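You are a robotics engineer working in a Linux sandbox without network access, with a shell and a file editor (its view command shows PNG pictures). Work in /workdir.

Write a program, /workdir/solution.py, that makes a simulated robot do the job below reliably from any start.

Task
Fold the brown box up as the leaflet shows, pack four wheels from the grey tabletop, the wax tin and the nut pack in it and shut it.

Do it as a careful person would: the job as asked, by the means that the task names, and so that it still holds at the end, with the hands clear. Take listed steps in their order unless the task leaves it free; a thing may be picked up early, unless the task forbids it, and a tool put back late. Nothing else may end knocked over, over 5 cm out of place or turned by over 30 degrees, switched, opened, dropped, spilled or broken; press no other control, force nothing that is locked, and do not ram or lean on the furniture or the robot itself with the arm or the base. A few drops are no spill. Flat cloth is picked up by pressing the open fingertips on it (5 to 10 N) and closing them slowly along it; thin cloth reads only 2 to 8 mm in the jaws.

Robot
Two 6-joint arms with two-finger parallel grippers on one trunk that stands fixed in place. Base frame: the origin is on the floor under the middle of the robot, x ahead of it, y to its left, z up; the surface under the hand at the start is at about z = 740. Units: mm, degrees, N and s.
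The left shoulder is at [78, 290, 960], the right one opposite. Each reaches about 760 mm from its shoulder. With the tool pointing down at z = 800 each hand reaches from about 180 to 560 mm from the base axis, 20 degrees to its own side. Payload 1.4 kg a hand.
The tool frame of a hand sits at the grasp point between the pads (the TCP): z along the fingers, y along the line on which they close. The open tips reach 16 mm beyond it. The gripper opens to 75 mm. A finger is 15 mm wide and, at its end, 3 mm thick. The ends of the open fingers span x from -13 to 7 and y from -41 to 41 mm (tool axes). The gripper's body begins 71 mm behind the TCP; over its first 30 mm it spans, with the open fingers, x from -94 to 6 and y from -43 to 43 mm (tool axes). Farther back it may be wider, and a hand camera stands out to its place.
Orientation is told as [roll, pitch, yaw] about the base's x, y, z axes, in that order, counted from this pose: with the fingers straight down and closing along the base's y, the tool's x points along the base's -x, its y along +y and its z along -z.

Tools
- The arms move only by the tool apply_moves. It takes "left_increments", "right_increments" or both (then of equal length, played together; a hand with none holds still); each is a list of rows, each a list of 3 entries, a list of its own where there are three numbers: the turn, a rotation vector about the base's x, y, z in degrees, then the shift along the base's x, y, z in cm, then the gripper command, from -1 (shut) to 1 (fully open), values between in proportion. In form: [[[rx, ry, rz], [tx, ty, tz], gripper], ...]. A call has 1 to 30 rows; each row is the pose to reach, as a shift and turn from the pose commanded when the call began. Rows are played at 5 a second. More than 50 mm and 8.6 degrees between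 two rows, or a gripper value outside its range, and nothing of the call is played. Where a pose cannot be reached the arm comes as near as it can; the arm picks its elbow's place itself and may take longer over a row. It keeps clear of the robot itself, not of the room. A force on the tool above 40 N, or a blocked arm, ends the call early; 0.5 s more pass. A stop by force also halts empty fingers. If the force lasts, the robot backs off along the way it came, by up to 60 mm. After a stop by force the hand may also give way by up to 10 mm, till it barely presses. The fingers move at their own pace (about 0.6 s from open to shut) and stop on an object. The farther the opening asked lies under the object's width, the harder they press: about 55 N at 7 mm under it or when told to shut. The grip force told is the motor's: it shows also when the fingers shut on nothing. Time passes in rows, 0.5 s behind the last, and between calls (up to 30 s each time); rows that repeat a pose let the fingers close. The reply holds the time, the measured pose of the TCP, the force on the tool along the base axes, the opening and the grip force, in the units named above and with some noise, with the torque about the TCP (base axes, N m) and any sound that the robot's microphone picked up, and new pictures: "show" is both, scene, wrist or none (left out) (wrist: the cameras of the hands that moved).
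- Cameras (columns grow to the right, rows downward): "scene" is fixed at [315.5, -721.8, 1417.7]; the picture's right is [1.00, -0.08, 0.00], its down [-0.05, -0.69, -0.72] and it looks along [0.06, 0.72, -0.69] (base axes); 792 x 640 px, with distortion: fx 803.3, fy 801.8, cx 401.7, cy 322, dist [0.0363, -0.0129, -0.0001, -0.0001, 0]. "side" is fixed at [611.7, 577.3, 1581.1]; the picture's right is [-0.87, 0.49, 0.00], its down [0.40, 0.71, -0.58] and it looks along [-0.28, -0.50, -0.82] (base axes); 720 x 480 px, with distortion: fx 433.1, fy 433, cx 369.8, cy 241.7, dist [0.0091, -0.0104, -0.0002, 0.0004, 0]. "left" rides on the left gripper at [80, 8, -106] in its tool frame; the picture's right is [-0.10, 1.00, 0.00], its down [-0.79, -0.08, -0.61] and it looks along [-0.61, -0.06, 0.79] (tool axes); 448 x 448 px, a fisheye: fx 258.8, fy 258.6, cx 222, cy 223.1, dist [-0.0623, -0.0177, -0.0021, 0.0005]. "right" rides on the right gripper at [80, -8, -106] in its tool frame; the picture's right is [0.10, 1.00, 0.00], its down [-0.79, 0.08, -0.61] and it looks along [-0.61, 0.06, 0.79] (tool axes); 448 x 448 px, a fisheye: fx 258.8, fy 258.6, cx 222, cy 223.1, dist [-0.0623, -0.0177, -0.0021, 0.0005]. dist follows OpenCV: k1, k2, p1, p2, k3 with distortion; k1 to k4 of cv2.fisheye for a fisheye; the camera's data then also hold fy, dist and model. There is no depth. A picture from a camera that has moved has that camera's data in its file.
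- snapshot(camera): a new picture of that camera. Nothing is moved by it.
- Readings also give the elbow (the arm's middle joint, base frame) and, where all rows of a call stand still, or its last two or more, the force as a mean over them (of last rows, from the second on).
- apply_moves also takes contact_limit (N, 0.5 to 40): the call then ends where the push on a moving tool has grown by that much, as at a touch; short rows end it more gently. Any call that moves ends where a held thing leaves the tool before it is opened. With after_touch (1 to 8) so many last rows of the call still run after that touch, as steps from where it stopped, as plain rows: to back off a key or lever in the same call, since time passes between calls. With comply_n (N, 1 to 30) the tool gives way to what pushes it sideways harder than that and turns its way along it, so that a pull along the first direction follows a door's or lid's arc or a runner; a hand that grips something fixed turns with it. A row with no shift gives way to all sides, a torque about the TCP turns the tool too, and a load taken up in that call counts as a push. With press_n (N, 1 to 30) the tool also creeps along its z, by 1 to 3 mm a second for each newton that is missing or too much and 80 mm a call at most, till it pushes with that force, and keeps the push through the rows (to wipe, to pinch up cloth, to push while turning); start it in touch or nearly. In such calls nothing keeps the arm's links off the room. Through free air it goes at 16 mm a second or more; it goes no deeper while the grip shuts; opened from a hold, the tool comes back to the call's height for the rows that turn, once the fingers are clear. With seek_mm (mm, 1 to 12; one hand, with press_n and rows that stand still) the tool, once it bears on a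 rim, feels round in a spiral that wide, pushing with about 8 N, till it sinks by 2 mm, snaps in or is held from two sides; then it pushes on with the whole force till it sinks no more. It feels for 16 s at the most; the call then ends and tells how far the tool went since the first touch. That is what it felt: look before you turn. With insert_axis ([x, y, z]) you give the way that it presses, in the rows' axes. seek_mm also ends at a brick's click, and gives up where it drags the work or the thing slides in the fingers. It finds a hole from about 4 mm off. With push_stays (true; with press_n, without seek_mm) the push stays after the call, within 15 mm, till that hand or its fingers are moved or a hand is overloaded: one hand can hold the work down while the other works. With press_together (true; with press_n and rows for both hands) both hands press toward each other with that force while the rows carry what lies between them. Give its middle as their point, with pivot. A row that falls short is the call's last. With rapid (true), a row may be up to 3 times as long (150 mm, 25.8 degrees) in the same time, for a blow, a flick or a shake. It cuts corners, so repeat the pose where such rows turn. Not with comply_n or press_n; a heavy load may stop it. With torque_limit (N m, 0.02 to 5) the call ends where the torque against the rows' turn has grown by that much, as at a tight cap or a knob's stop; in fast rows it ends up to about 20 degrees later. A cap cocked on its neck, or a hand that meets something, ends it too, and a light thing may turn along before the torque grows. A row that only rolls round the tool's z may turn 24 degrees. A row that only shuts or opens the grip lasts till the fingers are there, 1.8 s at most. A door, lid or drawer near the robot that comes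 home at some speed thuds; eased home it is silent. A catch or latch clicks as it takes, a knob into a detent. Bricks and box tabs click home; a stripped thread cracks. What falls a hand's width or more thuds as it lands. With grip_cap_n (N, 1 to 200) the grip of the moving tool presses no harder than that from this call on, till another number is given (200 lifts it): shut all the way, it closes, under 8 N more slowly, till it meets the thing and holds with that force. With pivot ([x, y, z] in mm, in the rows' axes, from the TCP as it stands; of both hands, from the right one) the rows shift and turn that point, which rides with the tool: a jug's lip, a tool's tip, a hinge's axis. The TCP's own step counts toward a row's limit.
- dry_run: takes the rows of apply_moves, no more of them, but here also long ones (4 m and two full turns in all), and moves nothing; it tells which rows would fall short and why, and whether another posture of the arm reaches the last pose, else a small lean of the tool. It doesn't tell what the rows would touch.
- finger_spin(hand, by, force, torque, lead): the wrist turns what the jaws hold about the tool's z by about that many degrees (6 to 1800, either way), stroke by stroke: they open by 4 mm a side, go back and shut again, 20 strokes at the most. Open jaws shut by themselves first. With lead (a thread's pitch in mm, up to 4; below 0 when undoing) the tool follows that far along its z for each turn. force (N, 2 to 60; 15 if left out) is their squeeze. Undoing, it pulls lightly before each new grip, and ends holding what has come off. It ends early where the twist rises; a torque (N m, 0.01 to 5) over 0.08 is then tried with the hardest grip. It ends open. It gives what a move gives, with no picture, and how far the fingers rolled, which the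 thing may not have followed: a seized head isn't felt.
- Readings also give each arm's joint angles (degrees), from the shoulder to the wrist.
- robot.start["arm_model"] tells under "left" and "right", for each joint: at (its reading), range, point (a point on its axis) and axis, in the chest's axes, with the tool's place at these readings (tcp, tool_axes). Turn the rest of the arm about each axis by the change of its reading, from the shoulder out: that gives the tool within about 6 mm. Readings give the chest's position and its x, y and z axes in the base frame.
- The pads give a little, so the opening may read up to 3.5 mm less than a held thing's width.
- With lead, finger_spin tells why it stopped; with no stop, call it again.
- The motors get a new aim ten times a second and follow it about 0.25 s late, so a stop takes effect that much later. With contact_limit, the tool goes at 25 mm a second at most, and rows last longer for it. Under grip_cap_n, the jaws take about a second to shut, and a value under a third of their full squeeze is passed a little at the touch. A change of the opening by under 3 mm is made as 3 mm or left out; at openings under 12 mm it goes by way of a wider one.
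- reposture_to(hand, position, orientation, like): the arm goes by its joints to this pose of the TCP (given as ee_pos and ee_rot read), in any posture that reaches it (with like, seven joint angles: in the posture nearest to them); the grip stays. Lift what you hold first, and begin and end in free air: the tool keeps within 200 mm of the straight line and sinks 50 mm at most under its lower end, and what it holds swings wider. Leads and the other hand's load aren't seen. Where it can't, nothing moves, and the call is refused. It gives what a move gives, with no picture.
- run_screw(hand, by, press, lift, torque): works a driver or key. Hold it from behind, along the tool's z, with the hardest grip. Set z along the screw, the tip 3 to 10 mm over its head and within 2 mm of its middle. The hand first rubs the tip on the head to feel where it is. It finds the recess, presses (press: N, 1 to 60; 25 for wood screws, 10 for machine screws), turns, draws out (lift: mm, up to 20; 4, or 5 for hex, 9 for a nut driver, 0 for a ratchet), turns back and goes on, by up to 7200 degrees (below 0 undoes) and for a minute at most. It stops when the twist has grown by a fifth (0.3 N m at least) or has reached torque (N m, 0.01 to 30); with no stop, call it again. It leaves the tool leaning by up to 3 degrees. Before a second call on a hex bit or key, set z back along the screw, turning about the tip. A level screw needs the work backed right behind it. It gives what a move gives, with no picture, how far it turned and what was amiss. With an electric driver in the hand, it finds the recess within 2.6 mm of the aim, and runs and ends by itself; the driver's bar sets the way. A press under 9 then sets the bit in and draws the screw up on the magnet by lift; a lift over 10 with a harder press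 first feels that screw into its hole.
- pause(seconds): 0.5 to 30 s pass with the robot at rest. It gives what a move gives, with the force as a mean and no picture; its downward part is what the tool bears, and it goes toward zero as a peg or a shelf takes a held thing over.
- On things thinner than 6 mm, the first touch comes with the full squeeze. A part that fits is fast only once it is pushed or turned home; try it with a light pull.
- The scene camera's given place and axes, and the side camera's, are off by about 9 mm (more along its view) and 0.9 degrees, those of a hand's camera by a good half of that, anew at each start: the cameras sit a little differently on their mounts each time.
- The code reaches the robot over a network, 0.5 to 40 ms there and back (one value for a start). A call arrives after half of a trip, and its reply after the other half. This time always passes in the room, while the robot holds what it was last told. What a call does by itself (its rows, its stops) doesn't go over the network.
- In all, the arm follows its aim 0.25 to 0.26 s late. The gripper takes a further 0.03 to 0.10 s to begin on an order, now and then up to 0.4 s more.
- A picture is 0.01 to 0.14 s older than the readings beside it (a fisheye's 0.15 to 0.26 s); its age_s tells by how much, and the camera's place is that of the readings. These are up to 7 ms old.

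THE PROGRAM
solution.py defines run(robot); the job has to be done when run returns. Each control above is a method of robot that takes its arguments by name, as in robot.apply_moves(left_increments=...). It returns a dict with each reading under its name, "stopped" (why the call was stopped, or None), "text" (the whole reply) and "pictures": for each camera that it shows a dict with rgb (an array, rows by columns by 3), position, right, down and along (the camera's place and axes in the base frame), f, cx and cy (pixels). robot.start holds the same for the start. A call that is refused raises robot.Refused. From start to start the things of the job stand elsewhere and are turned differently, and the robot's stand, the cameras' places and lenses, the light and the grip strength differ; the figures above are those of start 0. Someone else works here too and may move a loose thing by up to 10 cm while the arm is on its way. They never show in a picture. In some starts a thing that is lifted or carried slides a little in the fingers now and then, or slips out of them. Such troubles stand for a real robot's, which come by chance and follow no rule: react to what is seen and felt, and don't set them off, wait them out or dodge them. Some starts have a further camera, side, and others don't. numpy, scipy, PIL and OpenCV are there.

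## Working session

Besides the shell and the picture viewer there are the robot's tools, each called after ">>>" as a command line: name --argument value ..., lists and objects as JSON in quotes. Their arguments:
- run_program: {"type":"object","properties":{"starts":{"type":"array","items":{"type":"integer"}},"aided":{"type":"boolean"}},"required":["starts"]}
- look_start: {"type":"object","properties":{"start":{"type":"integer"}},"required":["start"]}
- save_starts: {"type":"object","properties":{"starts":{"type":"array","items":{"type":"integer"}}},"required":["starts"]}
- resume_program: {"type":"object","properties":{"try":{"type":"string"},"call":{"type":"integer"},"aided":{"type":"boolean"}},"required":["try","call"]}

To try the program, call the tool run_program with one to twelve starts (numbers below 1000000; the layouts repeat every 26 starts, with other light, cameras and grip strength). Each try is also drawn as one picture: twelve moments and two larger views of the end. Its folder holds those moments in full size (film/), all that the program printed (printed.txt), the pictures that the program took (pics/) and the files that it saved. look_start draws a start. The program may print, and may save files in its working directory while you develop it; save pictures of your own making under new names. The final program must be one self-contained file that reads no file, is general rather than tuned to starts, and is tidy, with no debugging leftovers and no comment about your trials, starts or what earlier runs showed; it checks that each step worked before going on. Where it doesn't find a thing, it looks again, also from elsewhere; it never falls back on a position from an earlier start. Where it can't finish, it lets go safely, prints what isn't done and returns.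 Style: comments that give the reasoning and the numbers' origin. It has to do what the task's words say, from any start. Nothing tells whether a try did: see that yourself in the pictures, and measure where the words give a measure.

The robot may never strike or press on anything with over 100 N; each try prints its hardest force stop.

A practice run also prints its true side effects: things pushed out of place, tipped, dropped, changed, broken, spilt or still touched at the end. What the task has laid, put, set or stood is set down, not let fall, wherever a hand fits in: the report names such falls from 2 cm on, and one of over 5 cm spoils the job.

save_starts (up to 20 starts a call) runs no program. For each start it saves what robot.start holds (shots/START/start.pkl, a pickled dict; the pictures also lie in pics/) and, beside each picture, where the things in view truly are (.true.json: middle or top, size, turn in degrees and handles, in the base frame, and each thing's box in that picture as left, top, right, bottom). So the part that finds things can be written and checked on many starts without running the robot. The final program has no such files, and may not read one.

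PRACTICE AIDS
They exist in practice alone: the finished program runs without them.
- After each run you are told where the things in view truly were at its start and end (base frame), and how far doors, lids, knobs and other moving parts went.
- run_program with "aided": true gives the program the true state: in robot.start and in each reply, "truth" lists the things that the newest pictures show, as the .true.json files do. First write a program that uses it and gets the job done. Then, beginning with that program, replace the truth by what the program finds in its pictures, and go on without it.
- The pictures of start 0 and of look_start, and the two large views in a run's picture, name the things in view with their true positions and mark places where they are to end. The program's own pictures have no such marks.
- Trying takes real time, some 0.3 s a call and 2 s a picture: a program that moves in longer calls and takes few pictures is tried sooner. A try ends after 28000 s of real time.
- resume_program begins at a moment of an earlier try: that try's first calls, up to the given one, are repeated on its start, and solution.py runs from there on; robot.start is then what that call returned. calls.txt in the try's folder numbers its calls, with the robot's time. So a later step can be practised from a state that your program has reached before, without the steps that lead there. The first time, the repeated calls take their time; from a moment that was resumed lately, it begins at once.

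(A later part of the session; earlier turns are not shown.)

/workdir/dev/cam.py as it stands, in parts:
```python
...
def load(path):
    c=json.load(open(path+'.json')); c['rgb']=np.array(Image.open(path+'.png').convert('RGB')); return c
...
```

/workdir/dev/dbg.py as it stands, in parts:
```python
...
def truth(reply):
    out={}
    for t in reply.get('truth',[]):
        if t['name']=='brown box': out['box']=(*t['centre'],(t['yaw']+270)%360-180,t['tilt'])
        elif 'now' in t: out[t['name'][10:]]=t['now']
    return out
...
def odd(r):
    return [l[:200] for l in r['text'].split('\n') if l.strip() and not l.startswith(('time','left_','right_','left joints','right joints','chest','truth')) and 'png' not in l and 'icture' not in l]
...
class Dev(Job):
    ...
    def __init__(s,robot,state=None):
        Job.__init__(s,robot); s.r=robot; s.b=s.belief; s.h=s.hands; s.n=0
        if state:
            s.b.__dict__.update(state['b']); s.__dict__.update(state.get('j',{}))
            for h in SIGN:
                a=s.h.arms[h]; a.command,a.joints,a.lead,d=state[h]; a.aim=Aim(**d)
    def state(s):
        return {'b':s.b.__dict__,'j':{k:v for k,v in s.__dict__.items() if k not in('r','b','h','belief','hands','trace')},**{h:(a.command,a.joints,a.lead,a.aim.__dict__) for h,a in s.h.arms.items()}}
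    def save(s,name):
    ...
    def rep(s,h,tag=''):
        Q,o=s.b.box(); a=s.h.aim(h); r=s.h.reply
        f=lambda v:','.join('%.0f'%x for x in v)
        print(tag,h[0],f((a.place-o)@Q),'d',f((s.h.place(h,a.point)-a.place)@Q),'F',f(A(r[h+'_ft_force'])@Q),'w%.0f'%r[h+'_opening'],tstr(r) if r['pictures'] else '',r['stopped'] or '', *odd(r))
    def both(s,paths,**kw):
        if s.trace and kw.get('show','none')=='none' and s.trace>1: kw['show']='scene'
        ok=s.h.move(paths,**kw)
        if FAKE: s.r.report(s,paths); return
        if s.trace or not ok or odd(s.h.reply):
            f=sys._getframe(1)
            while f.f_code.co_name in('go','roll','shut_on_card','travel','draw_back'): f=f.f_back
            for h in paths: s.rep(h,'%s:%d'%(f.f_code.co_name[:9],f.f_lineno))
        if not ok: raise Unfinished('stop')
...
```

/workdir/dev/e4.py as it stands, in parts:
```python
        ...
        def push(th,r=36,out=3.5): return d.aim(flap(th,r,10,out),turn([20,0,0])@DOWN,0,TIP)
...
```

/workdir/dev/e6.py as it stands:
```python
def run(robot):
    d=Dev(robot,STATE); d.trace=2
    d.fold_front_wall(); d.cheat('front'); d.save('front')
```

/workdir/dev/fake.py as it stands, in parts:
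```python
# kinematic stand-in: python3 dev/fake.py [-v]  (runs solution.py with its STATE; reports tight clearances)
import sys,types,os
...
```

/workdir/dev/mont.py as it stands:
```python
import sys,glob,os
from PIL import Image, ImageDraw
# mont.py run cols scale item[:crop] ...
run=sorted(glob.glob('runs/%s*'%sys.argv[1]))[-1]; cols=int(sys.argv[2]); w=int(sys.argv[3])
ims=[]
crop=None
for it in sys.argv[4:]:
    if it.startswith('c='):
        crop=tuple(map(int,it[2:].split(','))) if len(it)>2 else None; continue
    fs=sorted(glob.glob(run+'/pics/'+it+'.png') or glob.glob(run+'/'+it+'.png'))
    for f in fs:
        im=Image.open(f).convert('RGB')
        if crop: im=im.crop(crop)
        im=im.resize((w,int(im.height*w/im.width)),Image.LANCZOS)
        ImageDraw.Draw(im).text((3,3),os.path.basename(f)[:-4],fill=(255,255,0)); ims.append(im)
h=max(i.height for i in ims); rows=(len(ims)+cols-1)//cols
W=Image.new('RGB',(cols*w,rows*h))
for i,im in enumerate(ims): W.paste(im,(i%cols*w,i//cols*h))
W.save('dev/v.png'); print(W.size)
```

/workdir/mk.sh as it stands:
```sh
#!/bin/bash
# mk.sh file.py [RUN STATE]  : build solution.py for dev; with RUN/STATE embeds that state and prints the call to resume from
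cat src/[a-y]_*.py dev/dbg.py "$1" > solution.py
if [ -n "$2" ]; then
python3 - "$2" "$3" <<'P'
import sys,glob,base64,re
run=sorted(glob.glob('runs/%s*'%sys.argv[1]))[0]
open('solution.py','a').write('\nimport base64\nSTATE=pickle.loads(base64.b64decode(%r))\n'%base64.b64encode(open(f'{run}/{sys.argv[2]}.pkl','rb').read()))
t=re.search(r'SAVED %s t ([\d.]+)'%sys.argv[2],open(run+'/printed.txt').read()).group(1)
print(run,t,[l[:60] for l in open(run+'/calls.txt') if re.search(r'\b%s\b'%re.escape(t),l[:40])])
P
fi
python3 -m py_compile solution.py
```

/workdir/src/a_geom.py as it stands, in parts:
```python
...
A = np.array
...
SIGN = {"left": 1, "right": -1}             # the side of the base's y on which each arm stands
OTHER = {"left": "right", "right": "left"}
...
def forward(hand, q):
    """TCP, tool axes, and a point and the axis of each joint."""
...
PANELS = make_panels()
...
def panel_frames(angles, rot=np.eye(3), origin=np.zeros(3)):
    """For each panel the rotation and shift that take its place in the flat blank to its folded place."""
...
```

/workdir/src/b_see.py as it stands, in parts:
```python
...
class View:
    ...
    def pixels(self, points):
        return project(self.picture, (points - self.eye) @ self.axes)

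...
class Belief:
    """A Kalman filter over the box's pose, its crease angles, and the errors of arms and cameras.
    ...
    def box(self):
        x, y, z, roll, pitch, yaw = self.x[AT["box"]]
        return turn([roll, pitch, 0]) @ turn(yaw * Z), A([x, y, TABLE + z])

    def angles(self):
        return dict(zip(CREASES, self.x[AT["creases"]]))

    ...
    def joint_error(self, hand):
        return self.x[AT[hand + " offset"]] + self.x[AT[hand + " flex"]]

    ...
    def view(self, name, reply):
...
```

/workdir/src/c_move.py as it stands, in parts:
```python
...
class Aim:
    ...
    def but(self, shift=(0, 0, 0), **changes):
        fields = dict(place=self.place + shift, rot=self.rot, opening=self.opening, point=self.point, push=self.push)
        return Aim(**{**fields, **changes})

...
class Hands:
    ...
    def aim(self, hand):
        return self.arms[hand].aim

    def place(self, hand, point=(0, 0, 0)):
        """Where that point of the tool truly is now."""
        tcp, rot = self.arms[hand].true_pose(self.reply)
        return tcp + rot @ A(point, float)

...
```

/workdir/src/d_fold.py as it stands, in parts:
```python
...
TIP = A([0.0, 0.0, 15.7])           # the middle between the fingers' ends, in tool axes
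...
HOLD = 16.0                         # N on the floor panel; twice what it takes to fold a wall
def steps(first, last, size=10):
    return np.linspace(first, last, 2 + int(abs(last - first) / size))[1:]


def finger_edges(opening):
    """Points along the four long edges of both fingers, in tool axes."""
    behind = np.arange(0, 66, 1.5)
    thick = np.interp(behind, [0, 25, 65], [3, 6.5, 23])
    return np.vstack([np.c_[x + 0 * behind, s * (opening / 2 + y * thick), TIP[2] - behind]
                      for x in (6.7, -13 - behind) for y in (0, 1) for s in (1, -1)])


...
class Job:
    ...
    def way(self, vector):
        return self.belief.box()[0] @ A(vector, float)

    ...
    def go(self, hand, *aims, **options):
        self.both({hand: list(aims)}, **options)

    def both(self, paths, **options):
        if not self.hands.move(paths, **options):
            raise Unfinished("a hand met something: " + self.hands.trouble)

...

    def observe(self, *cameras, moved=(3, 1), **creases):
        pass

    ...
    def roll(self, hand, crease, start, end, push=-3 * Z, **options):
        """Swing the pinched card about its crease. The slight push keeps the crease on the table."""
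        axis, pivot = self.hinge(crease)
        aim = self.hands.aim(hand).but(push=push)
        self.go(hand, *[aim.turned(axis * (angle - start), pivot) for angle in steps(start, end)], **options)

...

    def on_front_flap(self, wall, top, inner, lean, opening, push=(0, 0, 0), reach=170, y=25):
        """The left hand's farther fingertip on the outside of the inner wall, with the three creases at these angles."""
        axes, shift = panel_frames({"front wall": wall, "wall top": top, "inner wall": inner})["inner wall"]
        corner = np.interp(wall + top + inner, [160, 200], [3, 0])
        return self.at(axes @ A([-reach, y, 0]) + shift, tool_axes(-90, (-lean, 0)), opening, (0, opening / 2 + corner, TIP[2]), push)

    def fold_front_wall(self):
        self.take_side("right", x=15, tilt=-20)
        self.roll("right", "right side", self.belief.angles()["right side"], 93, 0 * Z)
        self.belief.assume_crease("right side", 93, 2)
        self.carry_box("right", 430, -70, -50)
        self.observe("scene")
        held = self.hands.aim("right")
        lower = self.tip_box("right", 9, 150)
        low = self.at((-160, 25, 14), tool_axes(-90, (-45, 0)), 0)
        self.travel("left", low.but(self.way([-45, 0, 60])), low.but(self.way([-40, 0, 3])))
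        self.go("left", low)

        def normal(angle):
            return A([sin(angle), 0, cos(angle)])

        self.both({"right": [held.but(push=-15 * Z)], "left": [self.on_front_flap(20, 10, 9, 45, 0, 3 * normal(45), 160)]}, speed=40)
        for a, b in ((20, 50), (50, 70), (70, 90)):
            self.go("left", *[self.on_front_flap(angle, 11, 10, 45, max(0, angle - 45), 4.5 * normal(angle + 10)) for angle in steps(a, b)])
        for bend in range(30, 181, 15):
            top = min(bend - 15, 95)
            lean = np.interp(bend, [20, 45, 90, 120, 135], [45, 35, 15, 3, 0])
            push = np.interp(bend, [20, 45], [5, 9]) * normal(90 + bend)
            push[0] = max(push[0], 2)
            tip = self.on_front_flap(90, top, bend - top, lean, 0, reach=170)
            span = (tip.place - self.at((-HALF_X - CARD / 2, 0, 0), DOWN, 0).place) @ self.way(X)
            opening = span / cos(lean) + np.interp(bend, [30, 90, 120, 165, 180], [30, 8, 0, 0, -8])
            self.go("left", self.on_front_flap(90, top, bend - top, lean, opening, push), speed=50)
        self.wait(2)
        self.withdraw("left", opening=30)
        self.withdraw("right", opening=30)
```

View /workdir/dev/v.png

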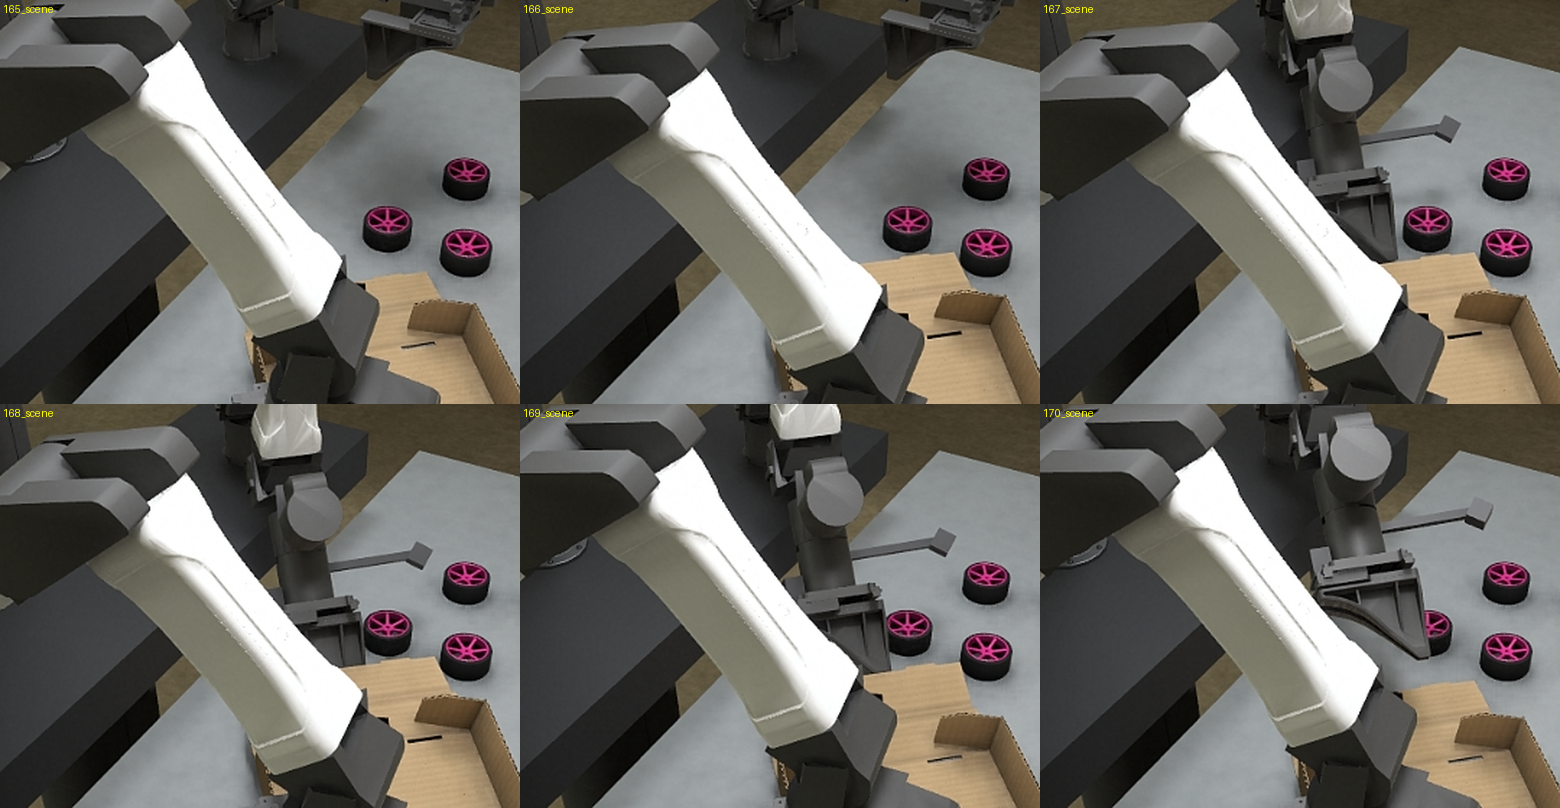

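```bash
cd /workdir; python3 - <<'P'
s=open('src/d_fold.py').read()
s=s.replace('''    def observe(self,''','''    def braced(self, hand, *aims, **options):
        """Move one hand while the other, which holds the box, leans against its push."""
        holder = self.hands.aim(OTHER[hand])
        self.both({hand: list(aims), OTHER[hand]: [holder.but(push=-HOLD * Z - aim.push * [1, 1, 0]) for aim in aims]}, **options)

    def grip_on_box(self, hand):
        axes, origin = self.belief.box()
        return (self.hands.place(hand, TIP) - origin) @ axes

    def box_follows(self, hand, grip):
        self.belief.x[:2] += self.way(self.grip_on_box(hand) - grip)[:2]

    def observe(self,''')
s=s.replace('''        held = self.hands.aim("right")
''','''        held, grip = self.hands.aim("right"), self.grip_on_box("right")
''')
s=s.replace('''        self.both({"right": [held.but(push=-15 * Z)], "left": [self.on_front_flap(20, 10, 9, 45, 0, 3 * normal(45), 160)]}, speed=40)
''','''        under = self.on_front_flap(14, 7, 6, 45, 0, 2.5 * normal(45), 155)
        self.both({"right": [held.but(push=-5 * Z - under.push * [1, 1, 0])], "left": [under]}, speed=40)
        self.braced("left", under)
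        self.box_follows("right", grip)
        self.braced("left", self.on_front_flap(22, 11, 10, 45, 0, 4 * normal(45), 158))
''')
s=s.replace('''self.go("left", *[self.on_front_flap(angle, 11, 10, 45, max(0, angle - 45), 4.5 * normal(angle + 10)) for angle in steps(a, b)])''',
'''self.braced("left", *[self.on_front_flap(angle, 11, 10, 45, max(0, angle - 45), 5 * normal(angle + 20), 160) for angle in steps(a, b)])''')
s=s.replace('''self.go("left", self.on_front_flap(90, top, bend - top, lean, opening, push), speed=50)''','''self.braced("left", self.on_front_flap(90, top, bend - top, lean, opening, push), speed=50)''')
s=s.replace("reach=170, y=25","reach=166, y=25").replace("lean, 0, reach=170)","lean, 0)")
open('src/d_fold.py','w').write(s)
s=open('dev/dbg.py').read()
s=s.replace("'travel','draw_back')","'travel','draw_back','braced')")
s=s.replace("            for h in paths: s.rep(h,","            for h in list(paths)[:1 if s.trace else 2]: s.rep(h,")
open('dev/dbg.py','w').write(s)
s=open('dev/fake.py').read()
s=s.replace("'travel','draw_back')","'travel','draw_back','braced')")
open('dev/fake.py','w').write(s)
P
./mk.sh dev/e6.py 033 ears; python3 dev/fake.py | cut -c1-140
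```

```text
runs/033_start24 219.6 ['123 219.6 s pause\n']
fake done, t=50
```

>>> resume_program --try "033_start24" --call 123 --aided true

```text
start 24: the program ran to its end; ended at 277 s after 38 calls; force stops 0; side effects: none; picture: runs/038_start24/film.png
truly, at the start (base frame, mm): brown box middle [340.0, -43.0, 742.0], turned -83.0 degrees; wheel middle [318.0, 181.0, 754.0], turned -80.0 degrees; brown box inside top [341.0, -42.0, 743.0], turned -83.0 degrees; wheel middle [361.0, 320.0, 754.0], turned -74.0 degrees; wheel middle [463.0, 341.0, 754.0], turned -44.0 degrees; wheel middle [414.0, 187.0, 754.0], turned -52.0 degrees; wax tin middle [570.0, -275.0, 753.0], turned -9.0 degrees; nut pack middle [399.0, -339.0, 751.0], turned -177.0 degrees; brown box front wall middle [234.0, -56.0, 741.0], turned to 0.0 degrees (shut 90.0, open 0.0); brown box wall top middle [206.0, -59.0, 741.0], turned to 0.0 degrees (shut 90.0, open 0.0); brown box inner wall middle [179.0, -62.0, 741.0], turned to 0.0 degrees (shut 90.0, open 0.0); brown box right front ear middle [250.0, -191.0, 742.0], turned to 0.0 degrees (shut 90.0, open 0.0); brown box right side middle [356.0, -178.0, 742.0], turned to -0.0 degrees (shut 90.0, open 0.0); brown box left front ear middle [216.0, 79.0, 742.0], turned to 0.0 degrees (shut 90.0, open 0.0); brown box left side middle [323.0, 93.0, 742.0], turned to -0.0 degrees (shut 90.0, open 0.0); brown box back wall middle [445.0, -29.0, 742.0], turned to -0.0 degrees (shut 90.0, open 0.0)
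truly, at the end (base frame, mm): brown box middle [434.0, -68.0, 741.0], turned -140.0 degrees; wheel middle [318.0, 182.0, 754.0], turned -80.0 degrees; brown box inside top [435.0, -70.0, 743.0], turned -140.0 degrees; wheel middle [361.0, 320.0, 754.0], turned -74.0 degrees; wheel middle [463.0, 341.0, 754.0], turned -44.0 degrees; wheel middle [414.0, 187.0, 754.0], turned -52.0 degrees; wax tin middle [483.0, -386.0, 753.0], turned 84.0 degrees; nut pack middle [399.0, -339.0, 751.0], turned -177.0 degrees; brown box inner wall middle [353.0, 30.0, 807.0], turned to 1.4 degrees (shut 90.0, open 0.0); brown box wall top middle [361.0, 20.0, 783.0], turned to 8.8 degrees (shut 90.0, open 0.0); brown box right back ear middle [413.0, -222.0, 766.0], turned to 1.5 degrees (shut 90.0, open 0.0); brown box right lid wing middle [471.0, -311.0, 742.0], turned to 1.1 degrees (shut 90.0, open 0.0); brown box left front ear middle [449.0, 54.0, 772.0], turned to 77.3 degrees (shut 90.0, open 0.0); brown box front wall middle [372.0, 7.0, 761.0], turned to 51.2 degrees (shut 90.0, open 0.0); brown box right side middle [345.0, -141.0, 766.0], turned to 82.4 degrees (shut 90.0, open 0.0); brown box right front ear middle [315.0, -59.0, 770.0], turned to 81.2 degrees (shut 90.0, open 0.0)
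truly, parts that move: brown box front wall turns from 90 (shut) to 0 (open) degrees: 0 at the start, 0 to 90.7 on the way, 51.2 at the end; brown box wall top turns from 90 (shut) to 0 (open) degrees: 0 at the start, 0 to 20.5 on the way, 8.8 at the end; brown box inner wall turns from 90 (shut) to 0 (open) degrees: 0 at the start, 0 to 11.6 on the way, 1.4 at the end; brown box right front ear turns from 90 (shut) to 0 (open) degrees: 0 at the start, 0 to 91.2 on the way, 81.2 at the end; brown box right side turns from 90 (shut) to 0 (open) degrees: -0 at the start, -0 to 92 on the way, 82.4 at the end; brown box left front ear turns from 90 (shut) to 0 (open) degrees: 0 at the start, 0 to 93.6 on the way, 77.3 at the end; brown box left side turns from 90 (shut) to 0 (open) degrees: -0 at the start, -0 to 82.3 on the way, 77.1 at the end; brown box back wall turns from 90 (shut) to 0 (open) degrees: -0 at the start, -0 to 2.3 on the way, 0 at the end
old_fron:936 l -160,25,14 d -0,0,-1 F -2,1,-0 w0 box=435,-68,759,-49,7 sR=92 feR=80 feL=76 B=2 
fold_fron:942 r 16,-112,25 d -1,2,1 F 5,1,4 w2 box=434,-65,742,-49,0 sR=90 I=9 T=10 F=14 feR=81 feL=76 
fold_fron:943 l -152,25,22 d 3,2,3 F -2,1,-5 w0 box=434,-65,741,-49,0 sR=90 I=9 T=10 F=14 feR=82 feL=76 
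fold_fron:945 l -149,25,36 d 6,2,8 F -4,-1,-6 w0 box=434,-65,741,-49,0 sR=90 I=11 T=13 F=23 feL=76 feR=82 
fold_fron:947 l -125,25,66 d 17,1,19 F -1,1,-4 w6 box=435,-66,743,-50,1 sR=92 I=6 T=7 F=61 feL=81 feR=89 
fold_fron:947 l -101,25,77 d 15,0,17 F -4,0,-1 w24 box=435,-66,741,-50,0 sR=92 I=6 T=6 F=77 feL=86 feR=89 
fold_fron:947 l -74,25,79 d 6,-2,5 F -4,0,1 w45 box=435,-66,741,-50,0 sR=92 I=5 T=6 F=90 feL=91 feR=90 
fold_fron:956 l -67,25,83 d -1,-3,-4 F -4,0,-1 w51 box=435,-66,741,-50,0 sR=92 T=7 I=5 F=90 feL=91 feR=90 
fold_fron:956 l -60,25,78 d -11,-3,-15 F -6,1,4 w54 box=435,-67,741,-50,0 sR=92 T=5 I=2 F=91 feL=91 feR=90 
fold_fron:956 l -53,25,71 d -18,-2,-13 F -12,-1,10 w54 box=435,-67,741,-51,0 sR=92 T=3 F=91 feL=91 feR=91 
fold_fron:956 l -49,25,63 d -24,-2,-6 F -11,-0,16 w50 box=435,-67,741,-51,0 sR=92 T=4 F=91 feL=91 feR=91 
fold_fron:956 l -47,25,55 d -34,-8,-31 F -2,0,3 w44 box=435,-67,741,-51,0 sR=92 F=91 T=9 I=7 feL=92 feR=91 
fold_fron:956 l -48,25,46 d -36,-9,-24 F -7,1,5 w39 box=435,-67,741,-51,0 sR=92 F=91 T=14 I=11 feL=92 feR=91 
fold_fron:956 l -50,25,38 d -38,-9,-17 F -11,-0,7 w32 box=435,-67,741,-51,0 sR=92 F=91 T=19 I=11 feL=93 feR=91 
fold_fron:956 l -54,25,32 d -35,-9,-10 F -11,0,6 w28 box=435,-67,741,-51,0 sR=92 F=91 T=20 I=11 feL=94 feR=91 
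fold_fron:956 l -60,25,27 d -29,-9,-5 F -0,0,7 w23 box=435,-67,741,-51,0 sR=92 F=91 T=20 I=11 feL=94 feR=91 
fold_fron:956 l -66,25,24 d -22,-7,-2 F -1,0,3 w17 box=435,-67,741,-51,0 sR=92 F=91 T=20 I=10 feL=93 feR=91 
fold_fron:956 l -74,25,23 d -13,-5,-0 F -8,-1,1 w1 box=435,-67,741,-51,0 sR=92 F=91 T=20 I=12 feL=94 feR=91 sL=77 
withdraw:780 l -74,25,73 d -12,-2,-2 F -2,1,-2 w30 box=436,-68,741,-51,0 sR=92 I=5 T=14 F=90 beR=2 feL=92 feR=91 
withdraw:781 l -306,85,221 d -1,0,1 F 3,2,1 w75 box=436,-67,741,-51,0 sR=92 beR=2 feR=91 F=52 T=9 
withdraw:780 r 28,-112,71 d -0,-1,-2 F -0,1,-3 w30 box=434,-68,741,-50,0 sR=82 beR=2 feR=81 F=51 T=9 
withdraw:781 r 140,-316,221 d -1,-1,1 F 0,2,1 w75 box=434,-68,741,-50,0 T=9 beR=2 feL=77 F=51 sR=82 feR=81 
== front box=[434. -68. 741. -50.   0.] T=9.0 feL=77.0 F=51.0 sR=82.0 feR=81.0
   fit [0.6 0.6 0.8] [432.8 -68.8  -0.9 -51. ]
SAVED front t 277.3
```

```bash
cd /workdir; head -c 600 runs/038_start24/calls.txt; tail -3 runs/038_start24/calls.txt; cat runs/038_start24/pics/172_scene.json | head -c 700; python3 dev/mont.py 038 3 520 c=270,130,500,330 '17[1-6]_scene'
```

```text
1 3.4 s apply_moves
2 6.2 s apply_moves
3 8.9 s apply_moves
4 12.5 s apply_moves
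5 14.8 s apply_moves
6 18.2 s apply_moves
7 18.9 s apply_moves
8 22.0 s apply_moves
9 25.7 s apply_moves
10 27.9 s apply_moves
11 30.8 s apply_moves
12 33.7 s apply_moves
13 35.8 s apply_moves
14 38.2 s apply_moves
15 41.3 s apply_moves
16 42.7 s apply_moves
17 44.5 s apply_moves
18 45.8 s apply_moves
19 49.5 s apply_moves
20 50.5 s pause
21 50.6 s snapshot
22 50.6 s snapshot
23 50.7 s snapshot
24 50.7 s snapshot
25 54.1 s apply_moves
26 55.4 s apply_moves
27 56.8 s apply_moves
28 60.3 s apply_moves
29 61.2 s appl159 276.0 s snapshot
160 276.1 s snapshot
161 277.3 s pause
{"position": [640.3, -634.3, 1449.5], "right": [0.8779, 0.4788, 0.0], "down": [0.3237, -0.5935, -0.7369], "along": [-0.3528, 0.6469, -0.676], "f": 648.6, "cx": 401.7, "cy": 322.0, "fy": 647.4, "dist": [0.0363, -0.0129, -0.0001, -0.0001, 0], "model": "radial", "age_s": 0.038}(1560, 904)
```

View /workdir/dev/v.png

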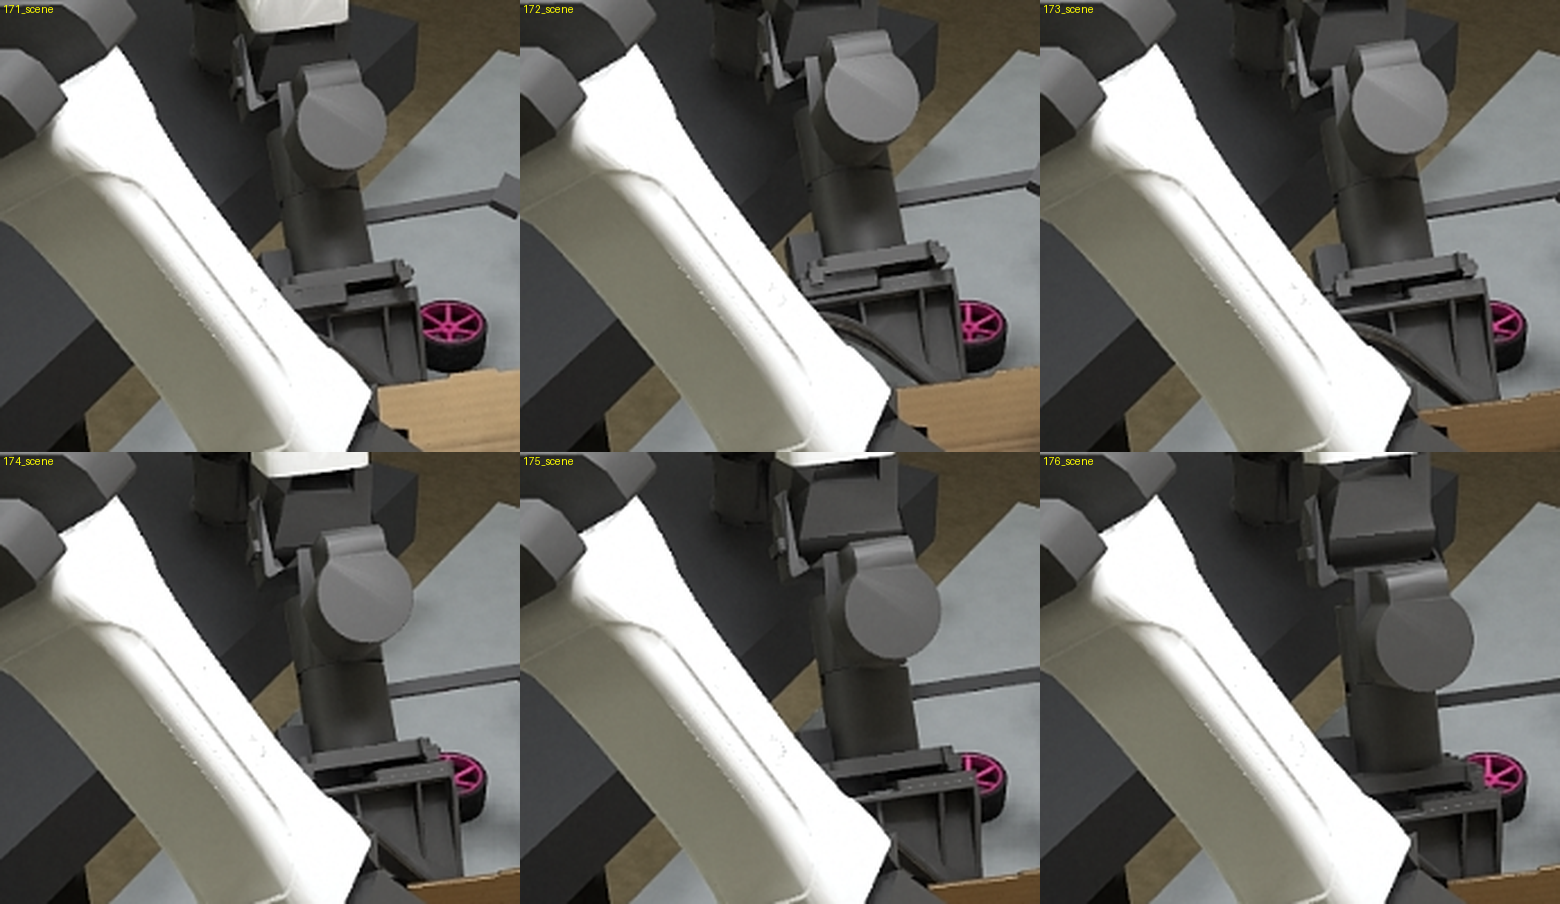

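```bash
cd /workdir; python3 - <<'P'
s=open('dev/dbg.py').read()
s=s.replace("kw['show']='scene'\n","kw['show']='scene' if s.trace==2 else 'both'\n")
s=s.replace("""        if s.trace or not ok or odd(s.h.reply):
""","""        if s.trace>1: s.n+=1; pickle.dump((s.b.__dict__,s.h.reply),open('log%02d.pkl'%s.n,'wb'))
        if s.trace or not ok or odd(s.h.reply):
""")
s=s.replace("s.rep(h,'%s:%d'%(f.f_code.co_name[:9],f.f_lineno))","s.rep(h,'%d %s:%d'%(s.n,f.f_code.co_name[:6],f.f_lineno))")
s=s.replace("if k not in('r','b','h','belief','hands','trace')","if k not in('r','b','h','belief','hands','trace','n')")
s=s.replace("s.b.__dict__.update(state['b']); s.__dict__.update(state.get('j',{}))","s.b.__dict__.update(state['b']); s.__dict__.update(state.get('j',{})); s.n=0")
open('dev/dbg.py','w').write(s)
P
cat > dev/ov.py <<'P'
# ov.py RUN hand size  n[:cam] ...   overlay believed fingers (green) and true box (cyan) on logged pictures -> dev/v.png
import sys,glob,pickle,types
src=''.join(open(f).read() for f in sorted(glob.glob('src/[a-y]_*.py')))+open('dev/dbg.py').read()
exec(src)
run=sorted(glob.glob('runs/%s*'%sys.argv[1]))[-1]; hand=sys.argv[2]; half=int(sys.argv[3]); tiles=[]; W=400
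for it in sys.argv[4:]:
    n,cam=(it+':scene').split(':')[:2]
    bd,r=pickle.load(open('%s/log%02d.pkl'%(run,int(n)),'rb')); b=Belief(); b.__dict__.update(bd)
    v=b.view(cam,r); t=truth(r); img=r['pictures'][cam]['rgb']
    tcp,rot=forward(hand,v.joints[hand]+b.joint_error(hand))[:2]
    c=v.pixels(tcp-20*rot[:,2]) if cam not in SIGN else A([224,224]); h=half if cam not in SIGN else 200; k=W/(2*h)
    M=A([[k,0,k*(h-c[0])],[0,k,k*(h-c[1])]]); out=cv2.warpAffine(img,M,(W,W),flags=cv2.INTER_CUBIC)
    out=(255*(out/255.)**.7).astype(np.uint8)
    px=lambda p:(v.pixels(p)@M[:,:2].T+M[:,2])
    for hh in SIGN:
        tcp,rot=forward(hh,v.joints[hh]+b.joint_error(hh))[:2]
        for p in px(finger_edges(v.opening[hh])[::2]@rot.T+tcp): cv2.circle(out,tuple(int(a) for a in p),0,(0,255,0))
    if 'box' in t: b.x[[0,1,5]]=t['box'][0]-1,t['box'][1],t['box'][3]
    fr=panel_frames({**b.angles(),**t},*b.box())
    for name,pn in PANELS.items():
        cs=pn.corners; pts=np.vstack([np.linspace(a,bb,8) for a,bb in zip(cs,np.roll(cs,-1,0))]); P3=np.c_[pts,np.full(len(pts),1.5)]@fr[name][0].T+fr[name][1]
        cv2.polylines(out,[np.round(px(P3)*8).astype(np.int32)],True,(0,200,255),1,cv2.LINE_AA,3)
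    cv2.putText(out,it,(3,14),0,.5,(255,255,0)); tiles.append(out)
while len(tiles)%min(4,len(tiles)): tiles.append(0*tiles[0])
cols=min(4,len(tiles)); cv2.imwrite('dev/v.png',np.vstack([np.hstack(tiles[i:i+cols]) for i in range(0,len(tiles),cols)])[...,::-1])
P
sed -i 's/d.trace=2/d.trace=3/' dev/e6.py; ./mk.sh dev/e6.py 033 ears
```

```text
runs/033_start24 219.6 ['123 219.6 s pause\n']
```

>>> resume_program --try "033_start24" --call 123 --aided true

```text
start 24: the program ran to its end; ended at 279 s after 38 calls; force stops 0; side effects: none; picture: runs/039_start24/film.png
truly, at the start (base frame, mm): brown box middle [340.0, -43.0, 742.0], turned -83.0 degrees; wheel middle [318.0, 181.0, 754.0], turned -80.0 degrees; brown box inside top [341.0, -42.0, 743.0], turned -83.0 degrees; wheel middle [361.0, 320.0, 754.0], turned -74.0 degrees; wheel middle [463.0, 341.0, 754.0], turned -44.0 degrees; wheel middle [414.0, 187.0, 754.0], turned -52.0 degrees; wax tin middle [570.0, -275.0, 753.0], turned -9.0 degrees; nut pack middle [399.0, -339.0, 751.0], turned -177.0 degrees; brown box front wall middle [234.0, -56.0, 741.0], turned to 0.0 degrees (shut 90.0, open 0.0); brown box wall top middle [206.0, -59.0, 741.0], turned to 0.0 degrees (shut 90.0, open 0.0); brown box inner wall middle [179.0, -62.0, 741.0], turned to 0.0 degrees (shut 90.0, open 0.0); brown box right front ear middle [250.0, -191.0, 742.0], turned to 0.0 degrees (shut 90.0, open 0.0); brown box right side middle [356.0, -178.0, 742.0], turned to -0.0 degrees (shut 90.0, open 0.0); brown box left front ear middle [216.0, 79.0, 742.0], turned to 0.0 degrees (shut 90.0, open 0.0); brown box left side middle [323.0, 93.0, 742.0], turned to -0.0 degrees (shut 90.0, open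 0.0); brown box back wall middle [445.0, -29.0, 742.0], turned to -0.0 degrees (shut 90.0, open 0.0)
truly, at the end (base frame, mm): brown box middle [436.0, -68.0, 741.0], turned -141.0 degrees; wheel middle [318.0, 182.0, 754.0], turned -80.0 degrees; brown box inside top [437.0, -69.0, 743.0], turned -141.0 degrees; wheel middle [361.0, 320.0, 754.0], turned -74.0 degrees; wheel middle [463.0, 341.0, 754.0], turned -44.0 degrees; wheel middle [414.0, 187.0, 754.0], turned -52.0 degrees; wax tin middle [480.0, -384.0, 753.0], turned 81.0 degrees; nut pack middle [399.0, -339.0, 751.0], turned -177.0 degrees; brown box inner wall middle [355.0, 30.0, 807.0], turned to 1.4 degrees (shut 90.0, open 0.0); brown box wall top middle [363.0, 20.0, 783.0], turned to 8.4 degrees (shut 90.0, open 0.0); brown box right back ear middle [415.0, -222.0, 766.0], turned to 1.5 degrees (shut 90.0, open 0.0); brown box right lid wing middle [472.0, -310.0, 742.0], turned to 1.2 degrees (shut 90.0, open 0.0); brown box left front ear middle [451.0, 54.0, 772.0], turned to 77.3 degrees (shut 90.0, open 0.0); brown box front wall middle [374.0, 7.0, 761.0], turned to 51.3 degrees (shut 90.0, open 0.0); brown box right side middle [347.0, -141.0, 766.0], turned to 82.3 degrees (shut 90.0, open 0.0); brown box right front ear middle [317.0, -59.0, 770.0], turned to 81.2 degrees (shut 90.0, open 0.0)
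truly, parts that move: brown box front wall turns from 90 (shut) to 0 (open) degrees: 0 at the start, 0 to 90.9 on the way, 51.3 at the end; brown box wall top turns from 90 (shut) to 0 (open) degrees: 0 at the start, 0 to 19.7 on the way, 8.4 at the end; brown box inner wall turns from 90 (shut) to 0 (open) degrees: 0 at the start, 0 to 11.7 on the way, 1.4 at the end; brown box right front ear turns from 90 (shut) to 0 (open) degrees: 0 at the start, 0 to 96.6 on the way, 81.2 at the end; brown box right side turns from 90 (shut) to 0 (open) degrees: -0 at the start, -0 to 92 on the way, 82.3 at the end; brown box left front ear turns from 90 (shut) to 0 (open) degrees: 0 at the start, 0 to 93.7 on the way, 77.3 at the end; brown box left side turns from 90 (shut) to 0 (open) degrees: -0 at the start, -0 to 82.3 on the way, 77.1 at the end; brown box back wall turns from 90 (shut) to 0 (open) degrees: -0 at the start, -0.1 to 2.3 on the way, 0 at the end
9 fold_f:936 l -160,25,14 d 0,0,-1 F -2,0,2 w0 box=435,-69,759,-49,7 sR=92 feR=80 feL=76 B=2 
10 fold_f:942 r 16,-111,25 d -1,3,0 F 7,1,3 w2 box=435,-66,742,-49,0 sR=90 I=8 T=10 F=14 feR=81 feL=76 
11 fold_f:943 l -152,25,22 d 2,3,3 F -2,-0,-5 w0 box=435,-66,741,-49,0 sR=90 I=8 T=10 F=14 feR=82 feL=76 
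12 fold_f:945 l -149,25,36 d 6,2,8 F -4,-1,-5 w0 box=435,-66,741,-49,0 sR=90 I=11 T=13 F=22 feL=76 feR=82 
13 fold_f:947 l -125,25,66 d 16,-0,19 F -2,0,-4 w6 box=436,-66,743,-50,1 sR=92 I=6 T=7 F=60 feL=81 feR=89 
14 fold_f:947 l -101,25,77 d 15,-0,18 F -5,1,3 w24 box=436,-66,741,-50,0 sR=91 I=6 T=7 F=76 feL=86 feR=89 
15 fold_f:947 l -74,25,79 d 6,-2,5 F -6,-0,3 w45 box=436,-66,741,-50,0 sR=91 I=5 T=6 F=90 feL=90 feR=90 
16 fold_f:956 l -67,25,83 d 0,-2,-3 F -4,2,-3 w51 box=436,-66,741,-50,0 sR=92 T=6 I=5 F=90 feL=91 feR=90 
17 fold_f:956 l -60,25,78 d -12,-3,-16 F -7,1,3 w54 box=436,-66,741,-50,0 sR=92 T=4 I=2 F=90 feL=91 feR=90 
18 fold_f:956 l -53,25,71 d -18,-3,-12 F -8,0,12 w54 box=436,-67,741,-50,0 sR=92 T=3 I=2 F=91 feL=91 feR=91 
19 fold_f:956 l -49,25,63 d -23,-2,-6 F -11,-1,16 w50 box=436,-67,741,-51,0 sR=92 T=3 I=2 F=91 feL=92 feR=96 
20 fold_f:956 l -47,25,55 d -29,-7,-25 F -1,0,4 w44 box=437,-67,741,-51,0 sR=92 F=91 T=9 I=8 feL=92 feR=96 
21 fold_f:956 l -48,25,46 d -35,-9,-23 F -7,-1,5 w40 box=437,-67,741,-51,0 sR=92 F=91 T=13 I=10 feL=93 feR=96 
22 fold_f:956 l -50,25,38 d -37,-8,-15 F -13,0,8 w33 box=437,-67,741,-51,0 sR=92 F=91 T=18 I=12 feL=93 feR=96 
23 fold_f:956 l -54,25,32 d -34,-8,-9 F -13,-0,6 w28 box=437,-67,741,-51,0 sR=92 F=91 T=20 I=12 feL=94 feR=96 
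24 fold_f:956 l -60,25,27 d -27,-8,-4 F -2,1,9 w22 box=437,-67,741,-51,0 sR=92 F=91 T=20 I=11 feL=94 feR=97 
25 fold_f:956 l -66,25,24 d -19,-7,-1 F -2,-0,4 w16 box=437,-67,741,-51,0 sR=92 F=91 T=19 I=10 feL=94 feR=97 
26 fold_f:956 l -74,25,23 d -11,-5,2 F -4,-1,2 w1 box=437,-67,741,-51,0 sR=92 F=91 T=19 I=11 feL=94 feR=97 sL=77 
27 withdr:780 l -74,25,73 d -12,-2,-2 F 3,-1,-2 w30 box=437,-68,741,-51,0 sR=92 I=5 T=13 F=91 feL=92 feR=97 
28 withdr:781 l -306,84,221 d -1,1,2 F 3,2,1 w73 box=437,-67,741,-51,0 sR=92 feR=96 F=52 T=8 
29 withdr:780 r 29,-113,71 d -1,-1,-2 F -2,-1,-3 w30 box=436,-68,741,-51,0 sR=82 beR=2 feR=81 F=51 T=8 
30 withdr:781 r 140,-317,221 d -0,-1,0 F 2,1,-0 w75 box=436,-68,741,-51,0 T=8 beR=2 feL=77 F=51 sR=82 feR=81 
== front box=[436. -68. 741. -51.   0.] T=8.0 feL=77.0 F=51.0 sR=82.0 feR=81.0
   fit [0.6 0.7 0.8] [434.6 -68.5  -0.9 -51.1]
SAVED front t 278.7
```

```bash
cd /workdir; python3 dev/ov.py 039 left 70 9 13 15 18 9:left 13:left 15:left 18:left
```

```text
(no output)
```

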